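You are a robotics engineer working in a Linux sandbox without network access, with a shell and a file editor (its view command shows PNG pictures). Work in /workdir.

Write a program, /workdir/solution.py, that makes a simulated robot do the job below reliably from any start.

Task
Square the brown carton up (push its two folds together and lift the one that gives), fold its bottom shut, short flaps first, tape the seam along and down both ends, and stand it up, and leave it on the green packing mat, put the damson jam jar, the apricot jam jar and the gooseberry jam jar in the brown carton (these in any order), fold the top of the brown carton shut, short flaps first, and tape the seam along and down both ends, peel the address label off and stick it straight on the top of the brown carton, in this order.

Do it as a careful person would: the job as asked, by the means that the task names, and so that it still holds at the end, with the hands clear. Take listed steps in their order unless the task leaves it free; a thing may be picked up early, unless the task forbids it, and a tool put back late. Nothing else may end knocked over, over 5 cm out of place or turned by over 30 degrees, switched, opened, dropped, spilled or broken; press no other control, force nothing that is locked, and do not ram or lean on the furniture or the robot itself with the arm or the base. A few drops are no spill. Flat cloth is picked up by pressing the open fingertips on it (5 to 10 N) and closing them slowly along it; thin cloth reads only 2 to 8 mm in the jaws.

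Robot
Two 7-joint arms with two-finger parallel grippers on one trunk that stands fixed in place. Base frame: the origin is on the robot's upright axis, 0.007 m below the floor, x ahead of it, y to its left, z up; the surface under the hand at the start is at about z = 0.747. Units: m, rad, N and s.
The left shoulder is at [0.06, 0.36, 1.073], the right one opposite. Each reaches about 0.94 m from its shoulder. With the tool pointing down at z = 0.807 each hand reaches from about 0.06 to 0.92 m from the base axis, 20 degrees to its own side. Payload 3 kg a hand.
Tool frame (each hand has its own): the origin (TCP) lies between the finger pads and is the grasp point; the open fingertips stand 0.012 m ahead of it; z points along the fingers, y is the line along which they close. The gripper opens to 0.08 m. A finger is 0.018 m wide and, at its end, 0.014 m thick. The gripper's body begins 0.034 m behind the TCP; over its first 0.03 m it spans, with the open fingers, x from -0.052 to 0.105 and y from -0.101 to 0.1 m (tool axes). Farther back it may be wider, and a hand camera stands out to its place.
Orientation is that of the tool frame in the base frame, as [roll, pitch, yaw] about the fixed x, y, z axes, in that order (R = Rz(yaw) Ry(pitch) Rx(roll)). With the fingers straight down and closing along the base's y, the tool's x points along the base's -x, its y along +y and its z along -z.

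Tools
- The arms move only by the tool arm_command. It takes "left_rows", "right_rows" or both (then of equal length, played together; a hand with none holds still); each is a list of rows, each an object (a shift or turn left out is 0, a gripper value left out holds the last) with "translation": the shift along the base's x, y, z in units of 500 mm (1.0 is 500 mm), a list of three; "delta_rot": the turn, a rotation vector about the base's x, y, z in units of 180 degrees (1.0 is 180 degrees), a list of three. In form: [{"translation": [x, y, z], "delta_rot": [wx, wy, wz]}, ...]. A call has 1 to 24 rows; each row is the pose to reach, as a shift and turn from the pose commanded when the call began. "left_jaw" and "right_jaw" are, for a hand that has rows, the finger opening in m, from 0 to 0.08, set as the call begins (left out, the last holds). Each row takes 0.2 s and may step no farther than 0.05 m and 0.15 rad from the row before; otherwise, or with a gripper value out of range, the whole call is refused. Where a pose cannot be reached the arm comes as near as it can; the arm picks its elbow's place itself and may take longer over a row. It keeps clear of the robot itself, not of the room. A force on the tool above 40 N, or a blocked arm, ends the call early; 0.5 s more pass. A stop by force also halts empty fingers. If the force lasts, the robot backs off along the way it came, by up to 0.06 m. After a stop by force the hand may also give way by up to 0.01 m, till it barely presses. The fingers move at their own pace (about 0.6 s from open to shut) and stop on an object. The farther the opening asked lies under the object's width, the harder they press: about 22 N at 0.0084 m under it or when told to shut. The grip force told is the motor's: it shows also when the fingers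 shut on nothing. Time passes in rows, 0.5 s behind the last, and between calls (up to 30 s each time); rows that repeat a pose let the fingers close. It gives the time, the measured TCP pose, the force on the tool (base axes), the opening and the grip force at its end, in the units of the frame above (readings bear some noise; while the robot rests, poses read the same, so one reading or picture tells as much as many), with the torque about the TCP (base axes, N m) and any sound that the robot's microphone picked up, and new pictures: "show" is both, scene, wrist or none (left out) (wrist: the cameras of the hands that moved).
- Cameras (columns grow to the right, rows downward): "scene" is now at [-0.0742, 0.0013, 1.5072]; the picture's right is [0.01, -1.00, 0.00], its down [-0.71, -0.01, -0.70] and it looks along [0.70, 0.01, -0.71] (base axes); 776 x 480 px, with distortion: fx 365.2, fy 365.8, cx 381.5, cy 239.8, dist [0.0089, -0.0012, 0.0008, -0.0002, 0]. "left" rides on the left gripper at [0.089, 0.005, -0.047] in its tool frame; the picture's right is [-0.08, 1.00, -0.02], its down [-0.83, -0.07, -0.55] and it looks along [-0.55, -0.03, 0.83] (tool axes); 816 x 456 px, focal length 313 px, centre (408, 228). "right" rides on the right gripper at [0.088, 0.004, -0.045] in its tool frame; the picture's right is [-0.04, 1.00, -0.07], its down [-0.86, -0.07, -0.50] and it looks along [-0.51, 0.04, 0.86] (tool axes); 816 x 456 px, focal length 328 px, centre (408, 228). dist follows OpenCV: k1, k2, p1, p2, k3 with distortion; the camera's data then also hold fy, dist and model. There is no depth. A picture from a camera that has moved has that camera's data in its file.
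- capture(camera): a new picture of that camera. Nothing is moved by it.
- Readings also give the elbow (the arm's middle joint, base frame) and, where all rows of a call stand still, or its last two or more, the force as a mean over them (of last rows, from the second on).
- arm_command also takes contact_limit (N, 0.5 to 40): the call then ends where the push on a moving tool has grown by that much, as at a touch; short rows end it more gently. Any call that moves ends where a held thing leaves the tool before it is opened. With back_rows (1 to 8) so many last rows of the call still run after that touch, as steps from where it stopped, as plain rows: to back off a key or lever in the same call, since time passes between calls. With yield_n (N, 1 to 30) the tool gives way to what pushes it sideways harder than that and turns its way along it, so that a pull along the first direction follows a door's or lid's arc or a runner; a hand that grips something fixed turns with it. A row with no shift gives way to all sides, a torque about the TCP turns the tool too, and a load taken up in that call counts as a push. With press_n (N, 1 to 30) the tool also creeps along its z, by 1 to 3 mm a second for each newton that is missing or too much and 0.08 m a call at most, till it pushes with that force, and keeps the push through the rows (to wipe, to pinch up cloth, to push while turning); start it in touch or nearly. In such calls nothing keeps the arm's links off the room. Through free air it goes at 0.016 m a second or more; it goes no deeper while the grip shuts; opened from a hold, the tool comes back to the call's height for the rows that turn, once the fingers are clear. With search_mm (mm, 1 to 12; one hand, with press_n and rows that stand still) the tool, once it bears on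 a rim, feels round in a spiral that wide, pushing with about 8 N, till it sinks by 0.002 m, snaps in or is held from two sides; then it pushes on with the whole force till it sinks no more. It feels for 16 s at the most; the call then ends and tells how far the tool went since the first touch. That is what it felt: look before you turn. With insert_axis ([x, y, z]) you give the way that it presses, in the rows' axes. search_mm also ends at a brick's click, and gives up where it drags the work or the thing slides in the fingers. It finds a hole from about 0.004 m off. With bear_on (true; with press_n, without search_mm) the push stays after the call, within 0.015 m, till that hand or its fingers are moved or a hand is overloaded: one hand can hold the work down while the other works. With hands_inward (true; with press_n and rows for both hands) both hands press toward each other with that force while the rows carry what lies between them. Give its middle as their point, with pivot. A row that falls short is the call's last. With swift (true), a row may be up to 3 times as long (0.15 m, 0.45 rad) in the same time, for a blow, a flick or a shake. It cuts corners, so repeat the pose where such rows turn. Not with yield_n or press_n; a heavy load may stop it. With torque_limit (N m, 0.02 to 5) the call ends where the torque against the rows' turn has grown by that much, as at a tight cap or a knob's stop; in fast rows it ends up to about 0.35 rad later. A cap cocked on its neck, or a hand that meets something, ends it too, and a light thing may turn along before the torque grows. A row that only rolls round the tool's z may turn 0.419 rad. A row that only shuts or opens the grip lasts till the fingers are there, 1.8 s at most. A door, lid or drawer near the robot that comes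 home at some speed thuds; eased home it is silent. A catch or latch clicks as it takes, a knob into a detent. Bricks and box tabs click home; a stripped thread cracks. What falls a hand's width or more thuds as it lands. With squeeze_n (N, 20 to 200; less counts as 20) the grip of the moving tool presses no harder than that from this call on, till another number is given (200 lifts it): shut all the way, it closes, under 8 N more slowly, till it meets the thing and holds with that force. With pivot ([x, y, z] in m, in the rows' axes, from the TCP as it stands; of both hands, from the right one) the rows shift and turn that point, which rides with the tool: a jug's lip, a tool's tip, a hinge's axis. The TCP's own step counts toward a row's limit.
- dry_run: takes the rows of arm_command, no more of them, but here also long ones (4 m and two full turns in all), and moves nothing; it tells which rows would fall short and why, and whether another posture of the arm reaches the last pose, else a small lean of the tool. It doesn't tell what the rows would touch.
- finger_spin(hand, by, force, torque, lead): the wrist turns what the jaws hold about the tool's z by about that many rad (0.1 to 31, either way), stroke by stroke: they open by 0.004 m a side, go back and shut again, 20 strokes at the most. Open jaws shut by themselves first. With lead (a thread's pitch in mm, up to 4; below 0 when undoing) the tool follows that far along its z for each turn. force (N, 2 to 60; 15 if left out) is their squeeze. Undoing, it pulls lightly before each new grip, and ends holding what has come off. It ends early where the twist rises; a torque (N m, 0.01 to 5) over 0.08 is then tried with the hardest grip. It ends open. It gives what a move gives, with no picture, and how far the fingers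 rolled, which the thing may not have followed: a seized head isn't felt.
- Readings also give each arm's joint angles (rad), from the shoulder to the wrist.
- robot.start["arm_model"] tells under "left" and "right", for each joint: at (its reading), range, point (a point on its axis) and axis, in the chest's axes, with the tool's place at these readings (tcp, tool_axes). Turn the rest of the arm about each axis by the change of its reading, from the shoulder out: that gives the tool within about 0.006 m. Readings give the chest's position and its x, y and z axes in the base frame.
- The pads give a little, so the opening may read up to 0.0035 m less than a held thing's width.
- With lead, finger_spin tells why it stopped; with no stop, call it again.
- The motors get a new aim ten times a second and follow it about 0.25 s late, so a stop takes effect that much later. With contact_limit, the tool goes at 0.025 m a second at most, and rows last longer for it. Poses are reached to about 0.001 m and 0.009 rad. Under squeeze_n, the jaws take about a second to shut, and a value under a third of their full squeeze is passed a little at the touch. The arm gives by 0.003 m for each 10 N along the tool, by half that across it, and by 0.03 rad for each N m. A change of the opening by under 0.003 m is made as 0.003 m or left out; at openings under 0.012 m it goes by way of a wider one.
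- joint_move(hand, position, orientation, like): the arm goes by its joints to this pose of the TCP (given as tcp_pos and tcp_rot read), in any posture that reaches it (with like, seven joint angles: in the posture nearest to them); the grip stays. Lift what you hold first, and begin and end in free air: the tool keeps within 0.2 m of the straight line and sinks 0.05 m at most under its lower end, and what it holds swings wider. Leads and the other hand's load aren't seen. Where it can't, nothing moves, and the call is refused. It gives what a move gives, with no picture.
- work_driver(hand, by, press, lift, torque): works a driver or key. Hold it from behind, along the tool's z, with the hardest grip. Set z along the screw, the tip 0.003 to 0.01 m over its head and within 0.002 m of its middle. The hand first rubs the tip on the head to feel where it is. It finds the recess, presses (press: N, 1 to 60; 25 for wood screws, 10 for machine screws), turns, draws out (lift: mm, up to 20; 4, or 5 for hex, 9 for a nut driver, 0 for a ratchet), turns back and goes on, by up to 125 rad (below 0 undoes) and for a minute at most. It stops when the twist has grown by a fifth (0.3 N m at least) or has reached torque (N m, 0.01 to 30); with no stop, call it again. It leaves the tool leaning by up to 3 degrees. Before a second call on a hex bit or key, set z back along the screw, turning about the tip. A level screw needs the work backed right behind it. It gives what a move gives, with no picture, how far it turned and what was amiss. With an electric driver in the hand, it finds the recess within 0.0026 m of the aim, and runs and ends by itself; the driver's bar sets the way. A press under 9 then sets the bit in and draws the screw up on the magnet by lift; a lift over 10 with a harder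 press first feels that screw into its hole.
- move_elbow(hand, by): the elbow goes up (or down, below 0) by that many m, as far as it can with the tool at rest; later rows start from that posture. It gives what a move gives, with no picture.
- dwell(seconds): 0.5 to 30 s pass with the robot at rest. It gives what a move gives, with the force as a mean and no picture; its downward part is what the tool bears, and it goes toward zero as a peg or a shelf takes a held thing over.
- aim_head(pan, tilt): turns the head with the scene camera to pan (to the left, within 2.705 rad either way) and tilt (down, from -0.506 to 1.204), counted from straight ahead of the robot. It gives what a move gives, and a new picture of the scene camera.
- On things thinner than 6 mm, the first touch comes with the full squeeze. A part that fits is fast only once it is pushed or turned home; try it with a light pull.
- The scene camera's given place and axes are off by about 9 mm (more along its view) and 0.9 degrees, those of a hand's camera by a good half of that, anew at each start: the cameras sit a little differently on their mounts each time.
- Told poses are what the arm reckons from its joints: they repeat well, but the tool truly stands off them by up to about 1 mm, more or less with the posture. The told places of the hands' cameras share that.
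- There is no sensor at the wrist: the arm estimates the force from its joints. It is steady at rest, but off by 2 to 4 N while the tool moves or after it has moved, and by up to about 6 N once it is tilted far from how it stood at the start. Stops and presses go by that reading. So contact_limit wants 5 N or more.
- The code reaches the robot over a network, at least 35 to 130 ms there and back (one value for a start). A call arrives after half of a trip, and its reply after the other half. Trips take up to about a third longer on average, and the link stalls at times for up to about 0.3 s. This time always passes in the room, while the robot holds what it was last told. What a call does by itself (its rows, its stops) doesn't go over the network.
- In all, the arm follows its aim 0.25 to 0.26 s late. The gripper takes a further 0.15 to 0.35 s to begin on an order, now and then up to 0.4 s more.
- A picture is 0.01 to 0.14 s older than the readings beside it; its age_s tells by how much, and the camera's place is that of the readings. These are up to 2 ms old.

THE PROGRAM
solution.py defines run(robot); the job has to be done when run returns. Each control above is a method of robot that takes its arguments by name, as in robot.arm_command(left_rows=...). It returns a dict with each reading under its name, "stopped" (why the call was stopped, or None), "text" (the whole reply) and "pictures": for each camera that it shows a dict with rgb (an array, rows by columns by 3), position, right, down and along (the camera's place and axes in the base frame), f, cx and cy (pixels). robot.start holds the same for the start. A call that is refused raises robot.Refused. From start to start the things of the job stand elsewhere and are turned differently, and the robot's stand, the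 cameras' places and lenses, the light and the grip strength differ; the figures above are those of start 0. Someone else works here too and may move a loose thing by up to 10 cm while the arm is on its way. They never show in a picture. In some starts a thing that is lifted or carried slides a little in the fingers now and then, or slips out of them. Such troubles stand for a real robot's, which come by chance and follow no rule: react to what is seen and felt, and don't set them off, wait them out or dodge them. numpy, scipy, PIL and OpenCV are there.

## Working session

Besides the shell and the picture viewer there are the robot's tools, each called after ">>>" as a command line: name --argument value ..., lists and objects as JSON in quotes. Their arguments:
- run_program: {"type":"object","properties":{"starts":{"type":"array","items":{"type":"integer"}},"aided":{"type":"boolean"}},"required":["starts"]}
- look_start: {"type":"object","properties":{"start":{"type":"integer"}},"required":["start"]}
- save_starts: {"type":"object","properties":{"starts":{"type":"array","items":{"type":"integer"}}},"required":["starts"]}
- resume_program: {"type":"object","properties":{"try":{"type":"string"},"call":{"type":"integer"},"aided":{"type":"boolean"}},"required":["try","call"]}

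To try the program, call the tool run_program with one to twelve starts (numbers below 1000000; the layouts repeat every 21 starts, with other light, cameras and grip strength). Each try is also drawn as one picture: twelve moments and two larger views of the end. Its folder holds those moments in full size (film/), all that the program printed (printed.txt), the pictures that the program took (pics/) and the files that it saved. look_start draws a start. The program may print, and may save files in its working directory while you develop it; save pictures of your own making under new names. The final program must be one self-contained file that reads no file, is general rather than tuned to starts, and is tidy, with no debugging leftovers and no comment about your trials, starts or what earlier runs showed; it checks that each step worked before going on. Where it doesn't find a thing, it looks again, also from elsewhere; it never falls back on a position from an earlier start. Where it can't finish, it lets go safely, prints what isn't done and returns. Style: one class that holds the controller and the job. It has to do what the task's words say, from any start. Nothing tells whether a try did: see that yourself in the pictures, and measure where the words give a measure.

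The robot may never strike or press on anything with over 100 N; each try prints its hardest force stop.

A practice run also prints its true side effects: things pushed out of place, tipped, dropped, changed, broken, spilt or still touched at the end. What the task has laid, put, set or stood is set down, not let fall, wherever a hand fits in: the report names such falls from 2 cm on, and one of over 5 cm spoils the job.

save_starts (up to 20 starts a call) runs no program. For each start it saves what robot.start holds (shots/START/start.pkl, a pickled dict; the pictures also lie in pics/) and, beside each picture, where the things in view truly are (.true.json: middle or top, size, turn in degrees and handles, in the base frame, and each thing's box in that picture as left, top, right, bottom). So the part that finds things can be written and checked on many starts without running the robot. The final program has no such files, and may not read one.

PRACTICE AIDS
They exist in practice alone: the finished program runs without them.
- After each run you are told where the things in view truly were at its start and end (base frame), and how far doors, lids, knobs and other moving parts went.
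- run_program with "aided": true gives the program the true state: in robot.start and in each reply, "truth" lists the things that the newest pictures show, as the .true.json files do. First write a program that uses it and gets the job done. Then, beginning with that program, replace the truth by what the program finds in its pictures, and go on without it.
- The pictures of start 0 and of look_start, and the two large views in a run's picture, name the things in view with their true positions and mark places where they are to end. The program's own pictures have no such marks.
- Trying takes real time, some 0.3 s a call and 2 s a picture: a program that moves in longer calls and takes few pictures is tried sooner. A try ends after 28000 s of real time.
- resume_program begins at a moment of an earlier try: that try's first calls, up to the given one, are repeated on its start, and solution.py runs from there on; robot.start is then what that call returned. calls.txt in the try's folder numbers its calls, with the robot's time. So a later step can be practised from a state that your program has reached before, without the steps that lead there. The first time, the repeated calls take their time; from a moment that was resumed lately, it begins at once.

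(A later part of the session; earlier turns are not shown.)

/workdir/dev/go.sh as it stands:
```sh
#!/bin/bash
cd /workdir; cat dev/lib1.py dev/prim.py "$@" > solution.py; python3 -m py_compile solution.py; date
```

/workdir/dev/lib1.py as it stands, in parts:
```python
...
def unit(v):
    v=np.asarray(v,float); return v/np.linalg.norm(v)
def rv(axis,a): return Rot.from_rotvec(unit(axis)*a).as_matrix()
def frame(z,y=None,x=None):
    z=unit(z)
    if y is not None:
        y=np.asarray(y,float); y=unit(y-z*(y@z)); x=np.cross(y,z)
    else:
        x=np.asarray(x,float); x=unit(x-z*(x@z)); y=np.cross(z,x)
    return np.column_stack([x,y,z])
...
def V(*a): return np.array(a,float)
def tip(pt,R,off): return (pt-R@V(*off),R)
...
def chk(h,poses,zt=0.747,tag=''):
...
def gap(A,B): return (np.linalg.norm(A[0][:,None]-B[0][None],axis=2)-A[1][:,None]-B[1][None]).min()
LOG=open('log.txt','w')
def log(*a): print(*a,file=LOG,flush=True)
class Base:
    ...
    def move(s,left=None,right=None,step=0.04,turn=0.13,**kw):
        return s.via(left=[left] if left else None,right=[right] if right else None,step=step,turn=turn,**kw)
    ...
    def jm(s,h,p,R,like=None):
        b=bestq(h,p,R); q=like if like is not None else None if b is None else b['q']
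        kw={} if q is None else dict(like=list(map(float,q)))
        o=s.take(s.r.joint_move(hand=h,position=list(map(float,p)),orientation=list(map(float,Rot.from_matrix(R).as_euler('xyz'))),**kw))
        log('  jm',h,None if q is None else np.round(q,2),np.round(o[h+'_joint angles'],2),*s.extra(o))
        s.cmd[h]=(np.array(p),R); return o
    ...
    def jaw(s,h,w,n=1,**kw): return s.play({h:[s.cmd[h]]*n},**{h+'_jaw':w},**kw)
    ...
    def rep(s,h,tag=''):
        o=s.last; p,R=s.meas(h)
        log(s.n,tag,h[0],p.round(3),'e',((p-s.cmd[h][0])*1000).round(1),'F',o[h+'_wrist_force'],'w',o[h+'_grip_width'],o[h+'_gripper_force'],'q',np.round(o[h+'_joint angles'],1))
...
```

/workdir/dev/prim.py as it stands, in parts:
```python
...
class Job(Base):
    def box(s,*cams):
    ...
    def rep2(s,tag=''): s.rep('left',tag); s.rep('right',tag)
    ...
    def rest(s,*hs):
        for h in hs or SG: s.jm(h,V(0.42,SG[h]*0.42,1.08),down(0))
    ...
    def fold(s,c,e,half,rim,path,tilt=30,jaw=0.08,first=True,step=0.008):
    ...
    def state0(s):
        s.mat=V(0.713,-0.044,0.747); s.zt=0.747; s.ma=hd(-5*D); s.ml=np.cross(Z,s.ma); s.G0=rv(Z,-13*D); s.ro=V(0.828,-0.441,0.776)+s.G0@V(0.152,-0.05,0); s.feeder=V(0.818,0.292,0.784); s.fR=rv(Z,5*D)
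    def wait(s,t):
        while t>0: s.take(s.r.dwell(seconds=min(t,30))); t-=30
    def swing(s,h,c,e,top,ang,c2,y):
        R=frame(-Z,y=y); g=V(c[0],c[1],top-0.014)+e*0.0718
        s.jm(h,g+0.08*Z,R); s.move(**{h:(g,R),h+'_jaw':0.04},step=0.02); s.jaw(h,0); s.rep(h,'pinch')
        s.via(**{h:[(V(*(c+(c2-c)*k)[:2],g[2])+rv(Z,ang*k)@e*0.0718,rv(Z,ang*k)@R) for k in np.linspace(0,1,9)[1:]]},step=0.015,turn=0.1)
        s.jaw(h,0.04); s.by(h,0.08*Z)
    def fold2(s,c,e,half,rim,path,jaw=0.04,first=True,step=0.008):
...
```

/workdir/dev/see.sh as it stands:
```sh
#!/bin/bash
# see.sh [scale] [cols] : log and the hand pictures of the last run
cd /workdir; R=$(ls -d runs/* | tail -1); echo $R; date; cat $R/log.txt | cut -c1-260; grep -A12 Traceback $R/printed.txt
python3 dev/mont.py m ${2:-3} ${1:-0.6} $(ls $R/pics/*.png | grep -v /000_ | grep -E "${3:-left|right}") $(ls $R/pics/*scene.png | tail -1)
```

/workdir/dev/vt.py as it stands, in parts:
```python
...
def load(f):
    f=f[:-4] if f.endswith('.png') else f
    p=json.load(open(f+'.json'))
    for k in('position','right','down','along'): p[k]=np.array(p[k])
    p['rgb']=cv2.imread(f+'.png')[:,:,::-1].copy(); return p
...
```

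View /workdir/start0/pics/000_scene.png

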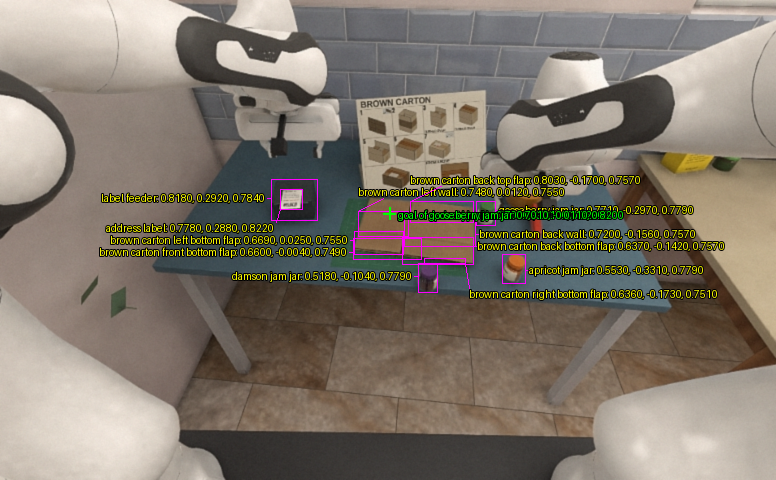

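```bash
cd /workdir && cat dev/vt.py dev/mont.py && ls runs && python3 -c "
import json
d=json.load(open('shots/0/pics/000_scene.true.json')) if False else None
" ; ls shots/0 shots/0/pics; cat shots/0/pics/*scene*.true.json | head -c 6000
```

```text
import numpy as np, cv2, json
np.set_printoptions(precision=4, suppress=True, linewidth=200)
def load(f):
    f=f[:-4] if f.endswith('.png') else f
    p=json.load(open(f+'.json'))
    for k in('position','right','down','along'): p[k]=np.array(p[k])
    p['rgb']=cv2.imread(f+'.png')[:,:,::-1].copy(); return p
def proj(p,P):
    d=np.asarray(P,float)-p['position']; z=d@p['along']; x=d@p['right']/z; y=d@p['down']/z
    if 'dist' in p:
        k1,k2,p1,p2,k3=p['dist']; r=x*x+y*y; g=1+k1*r+k2*r*r+k3*r**3
        x,y=x*g+2*p1*x*y+p2*(r+2*x*x),y*g+p1*(r+2*y*y)+2*p2*x*y
    return np.stack([p['cx']+p['f']*x,p['cy']+p.get('fy',p['f'])*y],-1)
def ray(p,u,v): return p['along']+p['right']*(u-p['cx'])/p['f']+p['down']*(v-p['cy'])/p.get('fy',p['f'])
def onz(p,u,v,z):
    d=ray(p,u,v); return p['position']+d*(z-p['position'][2])/d[2]
def rect(p,o,ex,ey,xr,yr,res,grid=0.01):
    xs=np.arange(xr[0],xr[1],res); ys=np.arange(yr[1],yr[0],-res)
    P=np.array(o)+xs[None,:,None]*np.array(ex)+ys[:,None,None]*np.array(ey)
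    uv=proj(p,P).astype(np.float32)
    im=cv2.remap(p['rgb'],uv[...,0]-0.5,uv[...,1]-0.5,cv2.INTER_CUBIC)[:,:,::-1].copy()
    if grid:
        for x in np.arange(np.ceil(xr[0]/grid),xr[1]/grid):
            for y in np.arange(np.ceil(yr[0]/grid),yr[1]/grid):
                c=(int(round((x*grid-xr[0])/res)),int(round((yr[1]-y*grid)/res)))
                cv2.circle(im,c,2 if x%5==0 and y%5==0 else 1,(0,255,0) if x%5==0 and y%5==0 else (255,255,255),-1)
                if x%5==0 and y%5==0: cv2.putText(im,'%d,%d'%(round(x*grid*1000),round(y*grid*1000)),(c[0]+3,c[1]-3),0,0.35,(0,255,0))
    return im
import sys,cv2,numpy as np,glob
# usage: mont.py out cols scale files...   (file may have suffix :r to rotate by 180, or :x0,y0,x1,y1 crop)
out,cols,sc=sys.argv[1],int(sys.argv[2]),float(sys.argv[3])
ims=[]
for f in sys.argv[4:]:
    p=f.split(':')
    for g in sorted(glob.glob(p[0])):
        im=cv2.imread(g)
        for o in p[1:]:
            if o=='r': im=im[::-1,::-1].copy()
            else:
                x0,y0,x1,y1=map(int,o.split(',')); im=im[y0:y1,x0:x1]
        im=cv2.resize(im,None,fx=sc,fy=sc,interpolation=cv2.INTER_CUBIC if sc>1 else cv2.INTER_AREA)
        cv2.putText(im,g.split('/')[-1][:-4],(3,14),0,0.45,(0,255,255),1)
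        ims.append(im)
h=max(i.shape[0] for i in ims); w=max(i.shape[1] for i in ims)
rows=(len(ims)+cols-1)//cols
M=np.zeros((rows*h,cols*w,3),np.uint8)
for k,i in enumerate(ims): M[k//cols*h:k//cols*h+i.shape[0],k%cols*w:k%cols*w+i.shape[1]]=i
cv2.imwrite('/workdir/pics/'+out+'.png',M); print(M.shape)
003_start4
004_start11
005_start23
006_start21
007_start21
008_start21
009_start21
010_start21
011_start21
012_start21
013_start21
014_start21
015_start21
016_start21
017_start21
018_start21
019_start0
020_start0
021_start0
022_start0
023_start0
shots/0:
pics
start.pkl

shots/0/pics:
000_left.json
000_left.png
000_left.true.json
000_right.json
000_right.png
000_right.true.json
000_scene.json
000_scene.png
000_scene.true.json
{"time_s": 0.0, "things": [{"name": "brown carton", "centre": [0.743, -0.018, 0.749], "size": [0.2, 0.096, 0.004], "yaw": -99.0, "tilt": 0, "foot_top_z": [0.747, 0.75]}, {"name": "green packing mat", "top": [0.713, -0.044, 0.747], "size": [0.38, 0.3], "yaw": -95.0}, {"name": "damson jam jar", "centre": [0.518, -0.104, 0.779], "size": [0.049, 0.049, 0.064], "yaw": 65.0, "tilt": 0, "foot_top_z": [0.747, 0.811], "box": [418, 263, 437, 292]}, {"name": "brown carton inside", "top": [0.701, -0.011, 0.82], "size": [0.188, 0.128], "yaw": -99.0}, {"name": "apricot jam jar", "centre": [0.553, -0.331, 0.779], "size": [0.049, 0.049, 0.064], "yaw": 151.0, "tilt": 0, "foot_top_z": [0.747, 0.811], "box": [502, 254, 525, 283]}, {"name": "gooseberry jam jar", "centre": [0.771, -0.297, 0.779], "size": [0.049, 0.049, 0.064], "yaw": -94.0, "tilt": 0, "foot_top_z": [0.747, 0.811], "box": [476, 201, 495, 225]}, {"name": "address label", "centre": [0.778, 0.288, 0.822], "size": [0.058, 0.087, 0.0], "yaw": -85.0, "tilt": 0, "foot_top_z": [0.821, 0.823], "box": [280, 189, 302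, 209]}, {"name": "brown carton right bottom flap", "centre": [0.636, -0.173, 0.751], "handles": [[0.613, -0.146, 0.75]], "moves": "turns", "axis": [0.16, 0.99, -0.03], "pivot": [0.671, -0.179, 0.751], "now": -0.0, "shut_open": [90.0, 0.0], "box": [424, 258, 465, 263]}, {"name": "brown carton back bottom flap", "centre": [0.637, -0.142, 0.757], "handles": [[0.605, -0.17, 0.757]], "moves": "turns", "axis": [-0.16, -0.99, 0.0], "pivot": [0.672, -0.148, 0.757], "now": 0.0, "shut_open": [90.0, 0.0], "box": [402, 237, 473, 264]}, {"name": "brown carton right wall", "centre": [0.715, -0.186, 0.751], "moves": "turns", "axis": [-0.99, 0.16, 0.0], "pivot": [0.726, -0.117, 0.75], "now": 2.0, "shut_open": [90.0, 0.0]}, {"name": "brown carton back wall", "centre": [0.72, -0.156, 0.757], "moves": "turns", "axis": [-0.99, 0.16, 0.0], "pivot": [0.704, -0.255, 0.755], "now": 178.0, "shut_open": [90.0, 0.0], "box": [404, 215, 475, 246]}, {"name": "brown carton left bottom flap", "centre": [0.669, 0.025, 0.755], "handles": [[0.638, 0.007, 0.756]], "moves": "turns", "axis": [-0.16, -0.99, 0.03], "pivot": [0.704, 0.019, 0.755], "now": 0.0, "shut_open": [90.0, 0.0], "box": [354, 231, 403, 254]}, {"name": "label feeder", "centre": [0.818, 0.292, 0.784], "size": [0.12, 0.118, 0.075], "yaw": -85.0, "tilt": 0, "foot_top_z": [0.747, 0.822], "box": [271, 179, 317, 220]}, {"name": "brown carton front bottom flap", "centre": [0.66, -0.004, 0.749], "handles": [[0.639, 0.032, 0.749]], "moves": "turns", "axis": [0.16, 0.99, 0.0], "pivot": [0.695, -0.01, 0.749], "now": 0.0, "shut_open": [90.0, 0.0], "box": [353, 238, 421, 259]}, {"name": "brown carton left wall", "centre": [0.748, 0.012, 0.755], "moves": "turns", "axis": [-0.99, 0.16, 0.0], "pivot": [0.736, -0.057, 0.756], "now": 2.0, "shut_open": [90.0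, 0.0], "box": [358, 211, 408, 236]}, {"name": "brown carton back top flap", "centre": [0.803, -0.17, 0.757], "handles": [[0.83, -0.174, 0.757]], "moves": "turns", "axis": [0.16, 0.99, 0.0], "pivot": [0.767, -0.164, 0.757], "now": 0.0, "shut_open": [90.0, 0.0], "box": [410, 201, 473, 222]}]}
```

```bash
cd /workdir && for r in 021 022 023; do echo == $r; cut -c1-200 runs/${r}_start0/log.txt | grep -v "  jm" | head -50; done; ls runs/023_start0
```

```text
== 021
1  A bb=0 bt=0 bw=90.7 fb=0 lb=0 lt=0 lw=89.3 rb=0 rt=-0 rw=89.3
   box [ 0.6495 -0.0635  0.866 ] l [0.03 1.   0.  ] a [-0.  0. -1.] res 0.002
5 fold l [0.653 0.061 0.946] e [0.6 1.9 0.2] F [-0.3, 5.4, 1.3] w 0.0784 0.1 q [-0.1  0.5  0.6  1.9  0.4  0.7  0.1]
5 fold r [ 0.646 -0.188  0.946] e [-0.3 -2.1  0. ] F [-1.5, -6.2, -1.6] w 0.079 0.1 q [-0.5  0.4  0.7  2.1  0.4  0.7 -0.1]
6  A bb=0 bt=0.1 bw=90.6 fb=0 lb=32.3 lt=0 lw=89.4 rb=32.6 rt=-0 rw=89.4
   box [ 0.6495 -0.0642  0.8676] l [ 0.03  1.   -0.  ] a [-0. -0. -1.] res 0.002
7 fold l [0.653 0.047 0.908] e [ 0.5 -1.6  3.5] F [-0.9, -1.7, 7.6] w 0.08 0.9 q [-0.1  0.6  0.6  1.9  0.4  0.6  0. ]
7 fold r [ 0.647 -0.175  0.908] e [0.4 1.2 3.8] F [1.6, 1.3, 6.5] w 0.08 0.1 q [-0.4  0.5  0.7  2.1  0.4  0.6 -0.1]
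9  A bb=0 bt=0.2 bw=90.7 fb=0 lb=78.6 lt=0 lw=89.3 rb=78.9 rt=-0 rw=89.3
   box [ 0.6495 -0.064   0.866 ] l [0.03 1.   0.  ] a [-0.  0. -1.] res 0.002
10 fold l [0.653 0.079 0.961] e [ 0.3 -0.2  0.3] F [-0.3, 0.0, 1.0] w 0.0794 0.1 q [-0.2  0.4  0.6  1.9  0.4  0.7  0. ]
10 fold r [ 0.646 -0.206  0.961] e [ 0.2 -0.   0.3] F [0.3, -0.5, 0.6] w 0.08 0.1 q [-0.5  0.4  0.7  2.1  0.4  0.8 -0.1]
11  A bb=0 bt=0.3 bw=91.2 fb=0 lb=38.8 lt=0 lw=88.8 rb=39.1 rt=-0 rw=88.8
   box [ 0.649  -0.0645  0.866 ] l [0.02 1.   0.  ] a [ 0.  0. -1.] res 0.002
12 fold l [0.653 0.048 0.908] e [ 0.5 -1.1  3.2] F [0.8, -2.4, 8.1] w 0.08 1.1 q [-0.1  0.6  0.6  1.9  0.4  0.6  0. ]
12 fold r [ 0.647 -0.174  0.907] e [0.6 1.6 2.3] F [1.3, 3.2, 7.0] w 0.08 0.6 q [-0.4  0.5  0.7  2.1  0.4  0.6 -0.1]
14 fold l [0.652 0.079 0.96 ] e [-0.5 -0.3 -0.2] F [-0.6, 0.1, -0.5] w 0.0794 0.0 q [-0.2  0.4  0.6  1.9  0.4  0.7  0. ]
14 fold r [ 0.646 -0.206  0.962] e [ 0.  -0.2  0.9] F [0.5, 0.9, -1.2] w 0.08 0.0 q [-0.5  0.4  0.7  2.1  0.4  0.7 -0.1]
15  A bb=0 bt=0.4 bw=91.4 fb=0 lb=46.4 lt=0 lw=88.6 rb=47.4 rt=-0 rw=88.6
   box [ 0.649  -0.0644  0.866 ] l [0.02 1.   0.  ] a [ 0.  0. -1.] res 0.002
16 fold l [0.653 0.051 0.886] e [ 0.3 -0.   2.9] F [-1.1, 0.2, 6.6] w 0.08 1.2 q [-0.1  0.6  0.6  1.9  0.4  0.6  0. ]
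16 fold r [ 0.647 -0.178  0.885] e [0.4 0.4 2.5] F [2.7, 0.3, 5.0] w 0.08 0.5 q [-0.4  0.5  0.7  2.1  0.3  0.6 -0.1]
18  A bb=0 bt=0.4 bw=91.4 fb=0 lb=121.3 lt=0 lw=88.6 rb=120.1 rt=-0 rw=88.6
   box [ 0.649 -0.064  0.866] l [0.02 1.   0.  ] a [ 0.  0. -1.] res 0.001
19 fold l [0.653 0.078 1.051] e [-0.1 -0.4 -0.1] F [-0.4, 0.2, 1.2] w 0.0794 0.1 q [-0.2  0.3  0.6  1.8  0.4  0.9  0.1]
19 fold r [ 0.646 -0.206  1.051] e [0.4 0.1 0.7] F [0.1, 0.7, -1.2] w 0.08 0.0 q [-0.6  0.2  0.7  2.   0.5  1.  -0.1]
21  A bb=0 bw=91.6 fb=0 ft=0.9 lb=62.4 lt=0 lw=88.4 rb=62.1 rt=-0 rw=88.4
   box [ 0.6488 -0.064   0.866 ] l [ 0.02  1.   -0.  ] a [ 0. -0. -1.] res 0.002
23  A bb=0 bw=91.6 fb=0 ft=0.9 lb=62.4 lt=0 lw=88.4 rb=62.1 rt=-0 rw=88.4
   box [ 0.6488 -0.064   0.866 ] l [ 0.02  1.   -0.  ] a [ 0. -0. -1.] res 0.002
== 022
1  A bb=0 bt=0.2 bw=91.6 fb=0 ft=0.9 lb=62.4 lt=0 lw=88.4 rb=62.1 rt=-0 rw=88.4
   box [ 0.6488 -0.064   0.866 ] l [ 0.02  1.   -0.  ] a [-0. -0. -1.] res 0.002
2 fold l [0.652 0.05  0.885] e [ 1.  -0.2  2.3] F [-0.3, 0.9, 5.7] w 0.08 1.4 q [-0.1  0.6  0.6  1.9  0.4  0.5  0. ]
2 fold r [ 0.647 -0.179  0.884] e [-0.  -0.3  1.5] F [1.7, 0.8, 6.1] w 0.08 0.4 q [-0.4  0.5  0.7  2.1  0.3  0.6 -0.1]
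3 held l [0.652 0.05  0.885] e [ 0.9 -0.3  2.2] F [-0.2, 0.9, 5.5] w 0.08 0.8 q [-0.1  0.6  0.6  1.9  0.4  0.5  0. ]
3 held r [ 0.647 -0.179  0.884] e [-0.  -0.3  1.3] F [2.0, 0.7, 5.9] w 0.08 0.1 q [-0.4  0.5  0.7  2.1  0.3  0.6 -0.1]
4  A bb=0 bt=0.5 bw=91.7 fb=0 ft=0.5 lb=121.3 lt=0 lw=88.3 rb=123.1 rt=-0 rw=88.3
   box [ 0.649 -0.064  0.866] l [0.02 1.   0.  ] a [-0.  0. -1.] res 0.002
5 fold l [0.652 0.079 1.05 ] e [ 0.4  0.6 -0.2] F [-1.3, -0.8, 1.4] w 0.0794 0.2 q [-0.2  0.3  0.6  1.9  0.4  0.9  0.1]
5 fold r [ 0.646 -0.206  1.051] e [-0.2 -0.1 -0.1] F [0.3, -0.8, -1.2] w 0.08 0.1 q [-0.6  0.2  0.7  2.   0.5  1.  -0.1]
6  A bb=0 bt=0.3 bw=92 fb=0 ft=0.8 lb=72.6 lt=0 lw=88 rb=73.6 rt=-0 rw=88
   box [ 0.6485 -0.064   0.866 ] l [0.01 1.   0.  ] a [-0.  0. -1.] res 0.002
7 fold l [0.651 0.05  0.885] e [0.3 0.1 1.9] F [-0.3, 0.6, 5.9] w 0.08 0.9 q [-0.1  0.6  0.6  1.9  0.4  0.6  0. ]
7 fold r [ 0.646 -0.179  0.884] e [-0.7 -0.9  1. ] F [0.0, 1.1, 4.6] w 0.08 0.4 q [-0.4  0.5  0.7  2.1  0.3  0.6 -0.1]
9 held l [0.651 0.05  0.884] e [ 0.2 -0.1  1.6] F [-0.1, 0.3, 5.5] w 0.08 1.6 q [-0.1  0.6  0.6  1.9  0.4  0.6  0. ]
9 held r [ 0.646 -0.179  0.883] e [-0.8 -0.6  0.7] F [-0.4, 1.3, 3.5] w 0.08 0.2 q [-0.4  0.5  0.7  2.1  0.3  0.6 -0.1]
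10  A bb=0 bt=0 bw=92.1 fb=0 ft=1 lb=122.8 lt=0 lw=87.9 rb=124 rt=-0 rw=87.9
   box [ 0.648 -0.064  0.866] l [ 0.01  1.   -0.  ] a [-0. -0. -1.] res 0.002
11 fold l [0.652 0.078 1.051] e [0.2 0.1 0.5] F [-0.8, 1.0, 1.6] w 0.0794 0.0 q [-0.2  0.3  0.6  1.9  0.4  0.9  0.1]
11 fold r [ 0.646 -0.207  1.051] e [-0.3 -0.7  0. ] F [0.4, 0.7, 1.0] w 0.08 0.0 q [-0.6  0.2  0.7  2.   0.5  1.  -0.1]
12  A bb=0 bt=0 bw=92.1 fb=0 ft=1.1 lb=73.8 lt=0 lw=87.9 rb=74.6 rt=-0 rw=87.9
   box [ 0.648 -0.064  0.866] l [ 0.01  1.   -0.  ] a [-0. -0. -1.] res 0.002
16 pinch r [ 0.72  -0.065  0.97 ] e [0.1 0.1 0.2] F [1.2, 0.0, -1.3] w 0.0034 22.1 q [ 0.4  0.6  0.1  1.4 -0.   1.1 -1.1]
21  A bb=0.1 bw=92.8 rb=74.6
   box unseen
== 023
4 fold l [0.642 0.036 0.974] e [1.4 3.9 0.4] F [-0.8, 8.6, 1.3] w 0.0394 0.0 q [-0.   0.4  0.5  1.9  0.1  0.8 -1.2]
4 fold r [ 0.642 -0.116  0.974] e [ 1.3 -4.1  1.2] F [0.6, -7.3, 0.4] w 0.0403 0.1 q [-0.2  0.4  0.6  2.   0.2  0.8 -1.4]
6  A bb=10.8 bt=0 bw=90.1 fb=10.7 ft=1.1 lb=74.1 lt=0 lw=89.9 rb=74.6 rw=89.9
   box [ 0.6395 -0.0405  0.866 ] l [ 1. -0.  0.] a [ 0. -0. -1.] res 0.002
7 fold l [0.646 0.036 0.97 ] e [ 4.9 15.6  2.9] F [0.2, 31.8, 8.3] w 0.0394 0.0 q [-0.   0.5  0.5  1.8  0.1  0.8 -1.2]
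7 fold r [ 0.646 -0.116  0.971] e [  4.5 -15.5   4.1] F [1.6, -32.2, 6.5] w 0.0403 0.0 q [-0.2  0.4  0.6  2.   0.2  0.8 -1.3]
8  A bb=11.5 bt=-0.1 bw=90.1 fb=11.5 ft=1.3 lb=74.4 lt=0 lw=89.9 rb=74.7 rw=89.9
   box [ 0.6395 -0.0402  0.866 ] l [ 1. -0.  0.] a [ 0.  0. -1.] res 0.002
  ! 9 stopped in row 2 (right hand): the force on the tool passed its limit at 46 N (the readings are from after the stop); the commanded pose is now the measured one
9 fold l [0.649 0.039 0.965] e [0. 0. 0.] F [-0.1, 4.0, 1.6] w 0.0394 0.1 q [-0.   0.5  0.5  1.8  0.1  0.8 -1.2]
9 fold r [ 0.648 -0.118  0.968] e [0. 0. 0.] F [1.3, -4.4, -1.0] w 0.0403 0.1 q [-0.2  0.4  0.6  2.   0.2  0.8 -1.3]
10  A bb=10.4 bt=-0.1 bw=90.1 fb=9.7 ft=1.2 lb=73.8 lt=0 lw=89.9 rb=74.6 rw=89.9
   box [ 0.6395 -0.04    0.866 ] l [ 1. -0.  0.] a [ 0.  0. -1.] res 0.002
  ! 11 stopped in row 5 (right hand): the force on the tool passed its limit at 50 N (the readings are from after the stop); the commanded pose is now the measured one
11 fold l [0.653 0.041 0.956] e [0. 0. 0.] F [0.1, 5.2, 2.7] w 0.0394 0.1 q [-0.   0.5  0.5  1.8  0.1  0.7 -1.2]
11 fold r [ 0.65  -0.121  0.957] e [0. 0. 0.] F [2.5, -4.0, 0.2] w 0.0403 0.1 q [-0.2  0.4  0.6  2.   0.1  0.7 -1.3]
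12  A bb=8.9 bt=0.2 bw=90.2 fb=8.5 ft=1 lb=73.8 lt=0 lw=89.8 rb=74.6 rw=89.8
   box [ 0.6393 -0.0405  0.8659] l [ 1. -0.  0.] a [ 0. -0. -1.] res 0.002
  ! 13 stopped in row 5 (right hand): the force on the tool passed its limit at 48 N (the readings are from after the stop); the commanded pose is now the measured one
13 fold l [0.655 0.043 0.944] e [0. 0. 0.] F [0.3, 4.7, 1.5] w 0.0394 0.1 q [-0.   0.5  0.5  1.8  0.1  0.7 -1.2]
13 fold r [ 0.653 -0.124  0.946] e [0. 0. 0.] F [2.0, -4.4, 0.4] w 0.0403 0.1 q [-0.2  0.4  0.6  2.   0.1  0.7 -1.3]
15  A bb=6.6 bt=0.2 bw=90.2 fb=6.1 ft=0.9 lb=73.7 lt=0 lw=89.9 rb=74.6 rw=89.9
   box [ 0.6393 -0.0405  0.8659] l [ 1. -0.  0.] a [ 0. -0. -1.] res 0.002
16 held l [0.655 0.043 0.945] e [0.1 0.  1. ] F [0.1, 5.0, 1.8] w 0.0394 0.0 q [-0.   0.5  0.5  1.8  0.1  0.7 -1.2]
16 held r [ 0.653 -0.124  0.947] e [-0.3 -0.1  0.7] F [1.9, -5.2, 0.8] w 0.0403 0.0 q [-0.2  0.4  0.6  2.   0.1  0.7 -1.3]
17  A bb=6.6 bt=0.2 bw=90.2 fb=6.1 ft=0.9 lb=73.7 lt=0 lw=89.8 rb=74.6 rw=89.8
   box [ 0.6393 -0.0405  0.8659] l [ 1. -0.  0.] a [ 0. -0. -1.] res 0.002
  ! 18 stopped in row 4 (right hand): the force on the tool passed its limit at 51 N (the readings are from after the stop); the commanded pose is now the measured one
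18 fold l [0.655 0.043 0.944] e [0. 0. 0.] F [0.0, 6.5, 1.8] w 0.0394 0.2 q [-0.   0.5  0.5  1.8  0.1  0.7 -1.2]
18 fold r [ 0.653 -0.124  0.946] e [0. 0. 0.] F [1.6, -5.4, 0.7] w 0.0403 0.1 q [-0.2  0.4  0.6  2.   0.1  0.7 -1.3]
20  A bb=6.5 bt=0.5 bw=91.3 fb=6.1 ft=0.8 lb=73.8 lt=0 lw=88.7 rb=74.7 rw=88.7
   box [ 0.6367 -0.0405  0.8659] l [ 1. -0.  0.] a [ 0. -0. -1.] res 0.002
calls.txt
film
film.png
hist.pkl
log.txt
pics
printed.txt
solution.py
```

```bash
cd /workdir && cat > dev/e7.py <<'EOF'
def run(robot):
    s=Job(robot); s.state0(); zt=s.zt
    c=V(0.6488,-0.064,0.866); e=unit(V(0.02,1,0)); r=c[2]+0.0443
    s.fold(c,e,0.1018,r,[(-0.035,0.04),(-0.03,0),(-0.028,-0.018)]); s.box()
    s.fold(c,e,0.1018,r,[(-0.024,-0.026)],first=False); s.box()
    s.fold(c,e,0.1018,r,[(-0.019,-0.03)],tilt=25,first=False); s.box()
    s.fold(c,e,0.1018,r,[(-0.013,-0.032)],tilt=20,first=False); s.box(); s.wait(10); s.rep2('held'); s.box('scene','left')
    s.fold(c,e,0.1018,r,[(-0.028,-0.018),(-0.03,0),(-0.035,0.04),(0,0.14)],first=False); s.box()
EOF
dev/go.sh dev/e7.py
```

```text
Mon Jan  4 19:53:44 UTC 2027
```

>>> resume_program --try "021_start0" --call 126 --aided true

```text
start 0: the program ran to its end; ended at 261 s after 17 calls; force stops 0; side effects: none; picture: runs/024_start0/film.png
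truly, at the start (base frame, m): brown carton middle [0.743, -0.018, 0.749], turned -99.0 degrees; green packing mat top [0.713, -0.044, 0.747], turned -95.0 degrees; damson jam jar middle [0.518, -0.104, 0.779], turned 65.0 degrees; brown carton inside top [0.701, -0.011, 0.82], turned -99.0 degrees; apricot jam jar middle [0.553, -0.331, 0.779], turned 151.0 degrees; gooseberry jam jar middle [0.771, -0.297, 0.779], turned -94.0 degrees; address label middle [0.778, 0.288, 0.822], turned -85.0 degrees; brown carton right bottom flap middle [0.636, -0.173, 0.751], turned to -0.0 degrees (shut 90.0, open 0.0); brown carton back bottom flap middle [0.637, -0.142, 0.757], turned to 0.0 degrees (shut 90.0, open 0.0); brown carton right wall middle [0.715, -0.186, 0.751], turned to 2.0 degrees (shut 90.0, open 0.0); brown carton back wall middle [0.72, -0.156, 0.757], turned to 178.0 degrees (shut 90.0, open 0.0); brown carton left bottom flap middle [0.669, 0.025, 0.755], turned to 0.0 degrees (shut 90.0, open 0.0); label feeder middle [0.818, 0.292, 0.784], turned -85.0 degrees; brown carton front bottom flap middle [0.66, -0.004, 0.749], turned to 0.0 degrees (shut 90.0, open 0.0); brown carton left wall middle [0.748, 0.012, 0.755], turned to 2.0 degrees (shut 90.0, open 0.0); brown carton back top flap middle [0.803, -0.17, 0.757], turned to 0.0 degrees (shut 90.0, open 0.0)
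truly, at the end (base frame, m): brown carton middle [0.577, -0.062, 0.866], turned -90.0 degrees; damson jam jar middle [0.503, -0.508, 0.779], turned 31.0 degrees; brown carton inside top [0.648, -0.062, 0.908], turned -90.0 degrees; apricot jam jar middle [0.488, -0.667, 0.779], turned 151.0 degrees; gooseberry jam jar middle [0.495, -0.588, 0.779], turned -125.0 degrees; address label middle [0.778, 0.288, 0.822], turned -85.0 degrees; brown carton left bottom flap middle [0.648, 0.002, 0.906], turned to 96.3 degrees (shut 90.0, open 0.0); brown carton right bottom flap middle [0.649, -0.131, 0.906], turned to 95.9 degrees (shut 90.0, open 0.0); brown carton left wall middle [0.649, 0.038, 0.866], turned to 88.1 degrees (shut 90.0, open 0.0); brown carton right wall middle [0.648, -0.166, 0.866], turned to 88.1 degrees (shut 90.0, open 0.0); brown carton back bottom flap middle [0.72, -0.067, 0.95], turned to 0.0 degrees (shut 90.0, open 0.0); brown carton front bottom flap middle [0.577, -0.062, 0.95], turned to 0.0 degrees (shut 90.0, open 0.0); brown carton back wall middle [0.72, -0.067, 0.866], turned to 91.9 degrees (shut 90.0, open 0.0); brown carton left top flap middle [0.649, 0.038, 0.786], turned to 0.0 degrees (shut 90.0, open 0.0); brown carton right top flap middle [0.648, -0.166, 0.786], turned to -0.0 degrees (shut 90.0, open 0.0); brown carton front top flap middle [0.577, -0.062, 0.782], turned to 0.7 degrees (shut 90.0, open 0.0)
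truly, parts that move: brown carton right bottom flap turns from 90 (shut) to 0 (open) degrees: -0 at the start, -0 to 158.2 on the way, 95.9 at the end; brown carton back bottom flap turns from 90 (shut) to 0 (open) degrees: 0 at the start, 0 to 0 on the way, 0 at the end; brown carton right wall turns from 90 (shut) to 0 (open) degrees: 2 at the start, 2 to 88.4 on the way, 88.1 at the end; brown carton back wall turns from 90 (shut) to 0 (open) degrees: 178 at the start, 91.6 to 178 on the way, 91.9 at the end; brown carton left bottom flap turns from 90 (shut) to 0 (open) degrees: 0 at the start, 0 to 158.8 on the way, 96.3 at the end; brown carton front bottom flap turns from 90 (shut) to 0 (open) degrees: 0 at the start, 0 to 0 on the way, 0 at the end; brown carton left wall turns from 90 (shut) to 0 (open) degrees: 2 at the start, 2 to 88.4 on the way, 88.1 at the end; brown carton back top flap turns from 90 (shut) to 0 (open) degrees: 0 at the start, 0 to 0.5 on the way, 0.5 at the end
```

```bash
cd /workdir && dev/see.sh | grep -v "  jm"
```

```text
runs/024_start0
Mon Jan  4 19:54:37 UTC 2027
4 fold l [0.652 0.051 0.885] e [0.5 0.3 2.3] F [-0.3, 1.0, 6.4] w 0.08 0.8 q [-0.   0.6  0.5  1.9  0.4  0.6 -0. ]
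4 fold r [ 0.647 -0.178  0.885] e [0.2 0.6 2.6] F [-0.3, 0.6, 4.4] w 0.08 0.5 q [-0.4  0.5  0.6  2.1  0.4  0.6 -0.2]
5  A bb=0 bt=0.4 bw=91.7 fb=0 lb=122 lt=0 lw=88.3 rb=120.8 rt=-0 rw=88.3
   box [ 0.649  -0.0639  0.866 ] l [0.02 1.   0.  ] a [ 0.  0. -1.] res 0.002
6 fold l [0.651 0.054 0.877] e [ 0.1 -0.8  2. ] F [-0.7, -2.0, 5.8] w 0.08 1.2 q [-0.   0.6  0.5  1.9  0.4  0.5 -0. ]
6 fold r [ 0.647 -0.182  0.877] e [0.3 0.4 2. ] F [0.4, 2.1, 5.7] w 0.08 0.6 q [-0.4  0.5  0.6  2.1  0.4  0.6 -0.2]
7  A bb=0 bw=91.7 fb=0 ft=0.8 lb=135.9 lt=0 lw=88.3 rb=136.5 rt=-0 rw=88.3
   box [ 0.649  -0.0641  0.866 ] l [ 0.02  1.   -0.  ] a [-0. -0. -1.] res 0.002
8 fold l [0.651 0.06  0.876] e [ 0.1 -0.5  1.3] F [0.1, -2.3, 3.3] w 0.08 0.8 q [0.  0.6 0.4 1.9 0.3 0.6 0.1]
8 fold r [ 0.646 -0.187  0.876] e [-0.2  0.9  1.5] F [0.5, 3.5, 3.6] w 0.08 0.2 q [-0.3  0.5  0.5  2.1  0.3  0.6 -0.1]
9  A bb=0 bw=91.8 fb=0 ft=0.9 lb=147.9 lt=0 lw=88.2 rb=147.6 rt=-0 rw=88.2
   box [ 0.649  -0.0641  0.866 ] l [ 0.02  1.   -0.  ] a [-0. -0. -1.] res 0.002
10 fold l [0.651 0.065 0.876] e [-0.2 -1.2  0.4] F [0.6, -3.4, 2.8] w 0.08 1.2 q [0.1 0.6 0.4 1.9 0.3 0.6 0.2]
10 fold r [ 0.646 -0.193  0.876] e [0.  1.4 0.5] F [2.2, 4.0, -0.1] w 0.08 0.4 q [-0.2  0.5  0.5  2.1  0.2  0.6  0. ]
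11  A bb=0 bt=0.5 bw=91.8 fb=0 lb=158.5 lt=0 lw=88.2 rb=157.7 rt=-0 rw=88.2
   box [ 0.6485 -0.064   0.866 ] l [0.01 1.   0.  ] a [-0.  0. -1.] res 0.001
12 held l [0.651 0.065 0.876] e [-0.4 -1.1  0.4] F [0.4, -3.1, 2.7] w 0.08 0.7 q [0.1 0.6 0.3 1.9 0.3 0.6 0.2]
12 held r [ 0.646 -0.193  0.876] e [0.  1.2 0.4] F [1.9, 3.3, -0.1] w 0.08 0.6 q [-0.2  0.5  0.5  2.1  0.2  0.6  0. ]
14  A bb=0 bt=0.5 bw=91.8 fb=0 lb=158.8 lt=0 lw=88.2 rb=158.2 rt=-0 rw=88.2
   box [ 0.6485 -0.064   0.866 ] l [0.01 1.   0.  ] a [-0.  0. -1.] res 0.001
16 fold l [0.652 0.079 1.04 ] e [ 0.1  0.4 -0.2] F [-1.0, 1.6, -0.3] w 0.0794 0.0 q [-0.1  0.3  0.5  1.9  0.5  0.9  0.1]
16 fold r [ 0.647 -0.206  1.042] e [0.6 0.  0.8] F [1.8, -0.2, -1.0] w 0.08 0.1 q [-0.5  0.2  0.6  2.   0.5  1.  -0.1]
17  A bb=0 bw=91.9 fb=0 ft=0.7 lb=96.3 lt=0 lw=88.1 rb=95.9 rt=-0 rw=88.1
   box [ 0.6485 -0.0642  0.866 ] l [0. 1. 0.] a [ 0.  0. -1.] res 0.002
(288, 1470, 3)
```

```bash
cd /workdir; tail -8 runs/022_start0/solution.py; tail -3 runs/024_start0/calls.txt | cut -c1-200
```

```text
        s.fold(c,l,0.1018,r,[(-0.03,0),(-0.03,0.02),(0.0,0.15)],first=False,step=0.015); s.box()
    s.rest('left'); c=s.c
    s.swing('right',c,np.cross(l,Z),c[2]+0.118,-90*D-np.arctan2(-l[0],l[1]),V(0.64,-0.04,0),-np.cross(l,Z)); s.rest('right')
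    c,B=s.box(); e=flat(B[:,1]); e*=np.sign(e[1]); r=c[2]+0.048
    s.fold2(c,e,0.0718,r,[(-20,0.055,20),(0,0.052,20),(15,0.052,20)]); s.box()
    s.fold2(c,e,0.0718,r,[(30,0.05,20)],first=False); s.box()
    s.fold2(c,e,0.0718,r,[(45,0.048,20),(60,0.045,20)],first=False); s.box()
    s.fold2(c,e,0.0718,r,[(75,0.045,20),(88,0.045,20)],first=False); s.box('left','scene')
141 259.4 s arm_command
142 260.4 s arm_command
143 260.6 s capture
```

```bash
cd /workdir && cat >> dev/prim.py <<'EOF'
    GT=17*D; GP=V(-0.186,0.034,0)
    def ghand(s,p,G): return (p+G@s.GP,G@frame(V(np.sin(s.GT),0,-np.cos(s.GT)),y=Y))
    def gframe(s,d,phi):
        phi=phi*D; gx=-np.cos(phi)*d-np.sin(phi)*Z; gz=np.cross(Z,d); return np.column_stack([gx,np.cross(gz,gx),gz])
    def getgun(s):
        ro=V(s.ro[0],s.ro[1],s.zt+0.029)
        s.jm('right',*s.ghand(ro+0.15*Z,s.G0)); s.move(right=s.ghand(ro+0.02*Z,s.G0),right_jaw=0.05); s.move(right=s.ghand(ro,s.G0),step=0.005); s.rep('right')
        s.jaw('right',0,squeeze_n=200); s.rep('right','gun')
        s.move(right=s.ghand(ro+0.15*Z,s.G0),step=0.02)
    def lhold(s,c,d,top,x,h,tilt=50,az=0):
        o=rv(Z,-az*D)@d
        return tip(V(c[0],c[1],top+h)+d*x,frame(-Z*np.cos(tilt*D)-o*np.sin(tilt*D),x=o),(0.0085,0,0.012))
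EOF
cat > dev/e7.py <<'EOF'
def run(robot):
    s=Job(robot); s.state0(); zt=s.zt
    c=V(0.6485,-0.0642,0.866); l=Y
    s.rest('left')
    s.swing('right',c,np.cross(l,Z),c[2]+0.118,-90*D,V(0.71,-0.04,0),-np.cross(l,Z))
    c=V(0.711,-0.04,0.866); e=Y; r=c[2]+0.048
    s.fold2(c,e,0.0718,r,[(-20,0.055,20),(0,0.052,20),(15,0.052,20)]); s.box('left','scene')
    s.fold2(c,e,0.0718,r,[(30,0.05,20),(45,0.048,20),(60,0.045,20)],first=False); s.box()
    s.fold2(c,e,0.0718,r,[(75,0.045,20),(88,0.045,20)],first=False); s.box()
    s.fold2(c,e,0.0718,r,[(96,0.045,20)],first=False); s.box('left','scene'); s.wait(12); s.rep2('held'); s.box()
    s.fold2(c,e,0.0718,r,[(104,0.045,20)],first=False); s.box()
    s.fold2(c,e,0.0718,r,[(75,0.045,20),(60,0.045,20),(45,0.048,20),(20,0.09,20)],first=False); s.box('left','scene')
    s.rest('left'); s.getgun(); s.box()
EOF
dev/go.sh dev/e7.py
cat > /tmp/k.py <<'EOF'
src=open('/workdir/dev/lib1.py').read().replace("open('log.txt','w')","open('/dev/null','w')")+open('/workdir/dev/prim.py').read()
exec(src)
s=Job.__new__(Job); s.state0()
c=V(0.711,-0.04,0.866); d=-X
for top in (0.916,0.85):
  for az in (0,20,35):
    print(top,az); L=chk('left',[s.lhold(c,d,top,0.075,0,50,az)])
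  P=[s.ghand(V(c[0],c[1],top+h)+d*x,s.gframe(d,ph)) for x,h,ph in[(-0.116,-0.05,90),(-0.11,0.01,80),(-0.05,0.012,70),(0,0.012,70),(0.05,0.012,60),(0.11,0.01,45),(0.116,-0.05,30)]]
  Rr=chk('right',P); print([round(gap(L[0],r),3) for r in Rr])
EOF
python3 /tmp/k.py
```

```text
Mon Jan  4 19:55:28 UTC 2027
0.916 0
  q [ 1.5   0.77 -1.    2.01 -0.7   0.01  1.58] mg 0.50 Ez 1.27 armlow 0.202 handlow 0.133 W [0.47 0.05 1.06]
0.916 20
  q [ 1.35  0.75 -0.67  1.72  2.28 -0.06 -1.65] mg 0.51 Ez 1.26 armlow 0.231 handlow 0.133 W [ 0.46 -0.07  1.07]
0.916 35
  q [ 1.07  0.58 -0.4   1.77  2.34  0.07 -2.1 ] mg 0.52 Ez 1.29 armlow 0.231 handlow 0.133 W [ 0.48 -0.03  1.1 ]
   NONE [ 0.861 -0.04   1.052]
  q [-0.02  0.85  0.39  1.06  1.08  1.13  1.2 ] mg 0.88 Ez 1.22 armlow 0.363 handlow 0.339 W [ 0.73 -0.23  1.19]
  q [-0.21  0.51  0.57  1.64  1.26  0.96  0.8 ] mg 1.22 Ez 1.31 armlow 0.361 handlow 0.326 W [ 0.63 -0.22  1.2 ]
  q [-0.34  0.38  0.71  1.84  1.33  0.93  0.73] mg 1.20 Ez 1.34 armlow 0.361 handlow 0.326 W [ 0.58 -0.22  1.21]
  q [-0.91  0.3   1.33  2.15  1.48  0.8   0.4 ] mg 0.89 Ez 1.37 armlow 0.349 handlow 0.305 W [ 0.5  -0.21  1.21]
  q [-0.61 -0.29  0.98  2.52  1.97  1.19  0.03] mg 0.52 Ez 1.39 armlow 0.318 handlow 0.263 W [ 0.39 -0.21  1.18]
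  q [-0.82 -0.07  1.26  2.65  2.15  1.17 -0.6 ] mg 0.38 Ez 1.39 armlow 0.216 handlow 0.154 W [ 0.36 -0.22  1.1 ]Traceback (most recent call last):
  File "/tmp/k.py", line 9, in <module>
    Rr=chk('right',P); print([round(gap(L[0],r),3) for r in Rr])
                                    ~~~^^^^^^^^
  File "<string>", line 59, in gap
TypeError: 'NoneType' object is not subscriptable
```

>>> resume_program --try "024_start0" --call 143 --aided true

```text
start 0: the program ran to its end; ended at 319 s after 34 calls; force stops 0; side effects: jam gun is still touched; picture: runs/025_start0/film.png
truly, at the start (base frame, m): brown carton middle [0.743, -0.018, 0.749], turned -99.0 degrees; green packing mat top [0.713, -0.044, 0.747], turned -95.0 degrees; damson jam jar middle [0.518, -0.104, 0.779], turned 65.0 degrees; brown carton inside top [0.701, -0.011, 0.82], turned -99.0 degrees; apricot jam jar middle [0.553, -0.331, 0.779], turned 151.0 degrees; gooseberry jam jar middle [0.771, -0.297, 0.779], turned -94.0 degrees; address label middle [0.778, 0.288, 0.822], turned -85.0 degrees; brown carton right bottom flap middle [0.636, -0.173, 0.751], turned to -0.0 degrees (shut 90.0, open 0.0); brown carton back bottom flap middle [0.637, -0.142, 0.757], turned to 0.0 degrees (shut 90.0, open 0.0); brown carton right wall middle [0.715, -0.186, 0.751], turned to 2.0 degrees (shut 90.0, open 0.0); brown carton back wall middle [0.72, -0.156, 0.757], turned to 178.0 degrees (shut 90.0, open 0.0); brown carton left bottom flap middle [0.669, 0.025, 0.755], turned to 0.0 degrees (shut 90.0, open 0.0); label feeder middle [0.818, 0.292, 0.784], turned -85.0 degrees; brown carton front bottom flap middle [0.66, -0.004, 0.749], turned to 0.0 degrees (shut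 90.0, open 0.0); brown carton left wall middle [0.748, 0.012, 0.755], turned to 2.0 degrees (shut 90.0, open 0.0); brown carton back top flap middle [0.803, -0.17, 0.757], turned to 0.0 degrees (shut 90.0, open 0.0)
truly, at the end (base frame, m): brown carton middle [0.714, 0.032, 0.866], turned -180.0 degrees; damson jam jar middle [0.503, -0.508, 0.779], turned 31.0 degrees; brown carton inside top [0.714, -0.04, 0.908], turned -180.0 degrees; apricot jam jar middle [0.488, -0.667, 0.779], turned 151.0 degrees; gooseberry jam jar middle [0.495, -0.588, 0.779], turned -125.0 degrees; address label middle [0.778, 0.288, 0.822], turned -85.0 degrees; red tape gun middle [0.83, -0.44, 0.924], turned -13.0 degrees; brown carton back wall middle [0.708, -0.112, 0.866], turned to 92.8 degrees (shut 90.0, open 0.0); pectin box middle [1.073, -0.628, 0.806], turned -88.0 degrees; wax discs pot middle [1.112, -0.463, 0.766], turned -129.0 degrees; brown carton back bottom flap middle [0.708, -0.083, 0.935], turned to 53.2 degrees (shut 90.0, open 0.0); brown carton back top flap middle [0.708, -0.111, 0.782], turned to 0.5 degrees (shut 90.0, open 0.0); leaflet middle [1.016, -0.114, 0.88], turned -80.0 degrees; brown carton left bottom flap middle [0.777, -0.038, 0.906], turned to 96.2 degrees (shut 90.0, open 0.0); brown carton left wall middle [0.813, -0.04, 0.866], turned to 87.2 degrees (shut 90.0, open 0.0); brown carton left top flap middle [0.813, -0.04, 0.786], turned to 0.0 degrees (shut 90.0, open 0.0)
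truly, parts that move: brown carton right bottom flap turns from 90 (shut) to 0 (open) degrees: -0 at the start, -0 to 158.2 on the way, 95.8 at the end; brown carton back bottom flap turns from 90 (shut) to 0 (open) degrees: 0 at the start, 0 to 90.5 on the way, 53.2 at the end; brown carton right wall turns from 90 (shut) to 0 (open) degrees: 2 at the start, 2 to 88.4 on the way, 87.2 at the end; brown carton back wall turns from 90 (shut) to 0 (open) degrees: 178 at the start, 91.6 to 178 on the way, 92.8 at the end; brown carton left bottom flap turns from 90 (shut) to 0 (open) degrees: 0 at the start, 0 to 158.8 on the way, 96.2 at the end; brown carton front bottom flap turns from 90 (shut) to 0 (open) degrees: 0 at the start, 0 to 90.5 on the way, 53.2 at the end; brown carton left wall turns from 90 (shut) to 0 (open) degrees: 2 at the start, 2 to 88.4 on the way, 87.2 at the end; brown carton back top flap turns from 90 (shut) to 0 (open) degrees: 0 at the start, 0 to 0.8 on the way, 0.5 at the end
```

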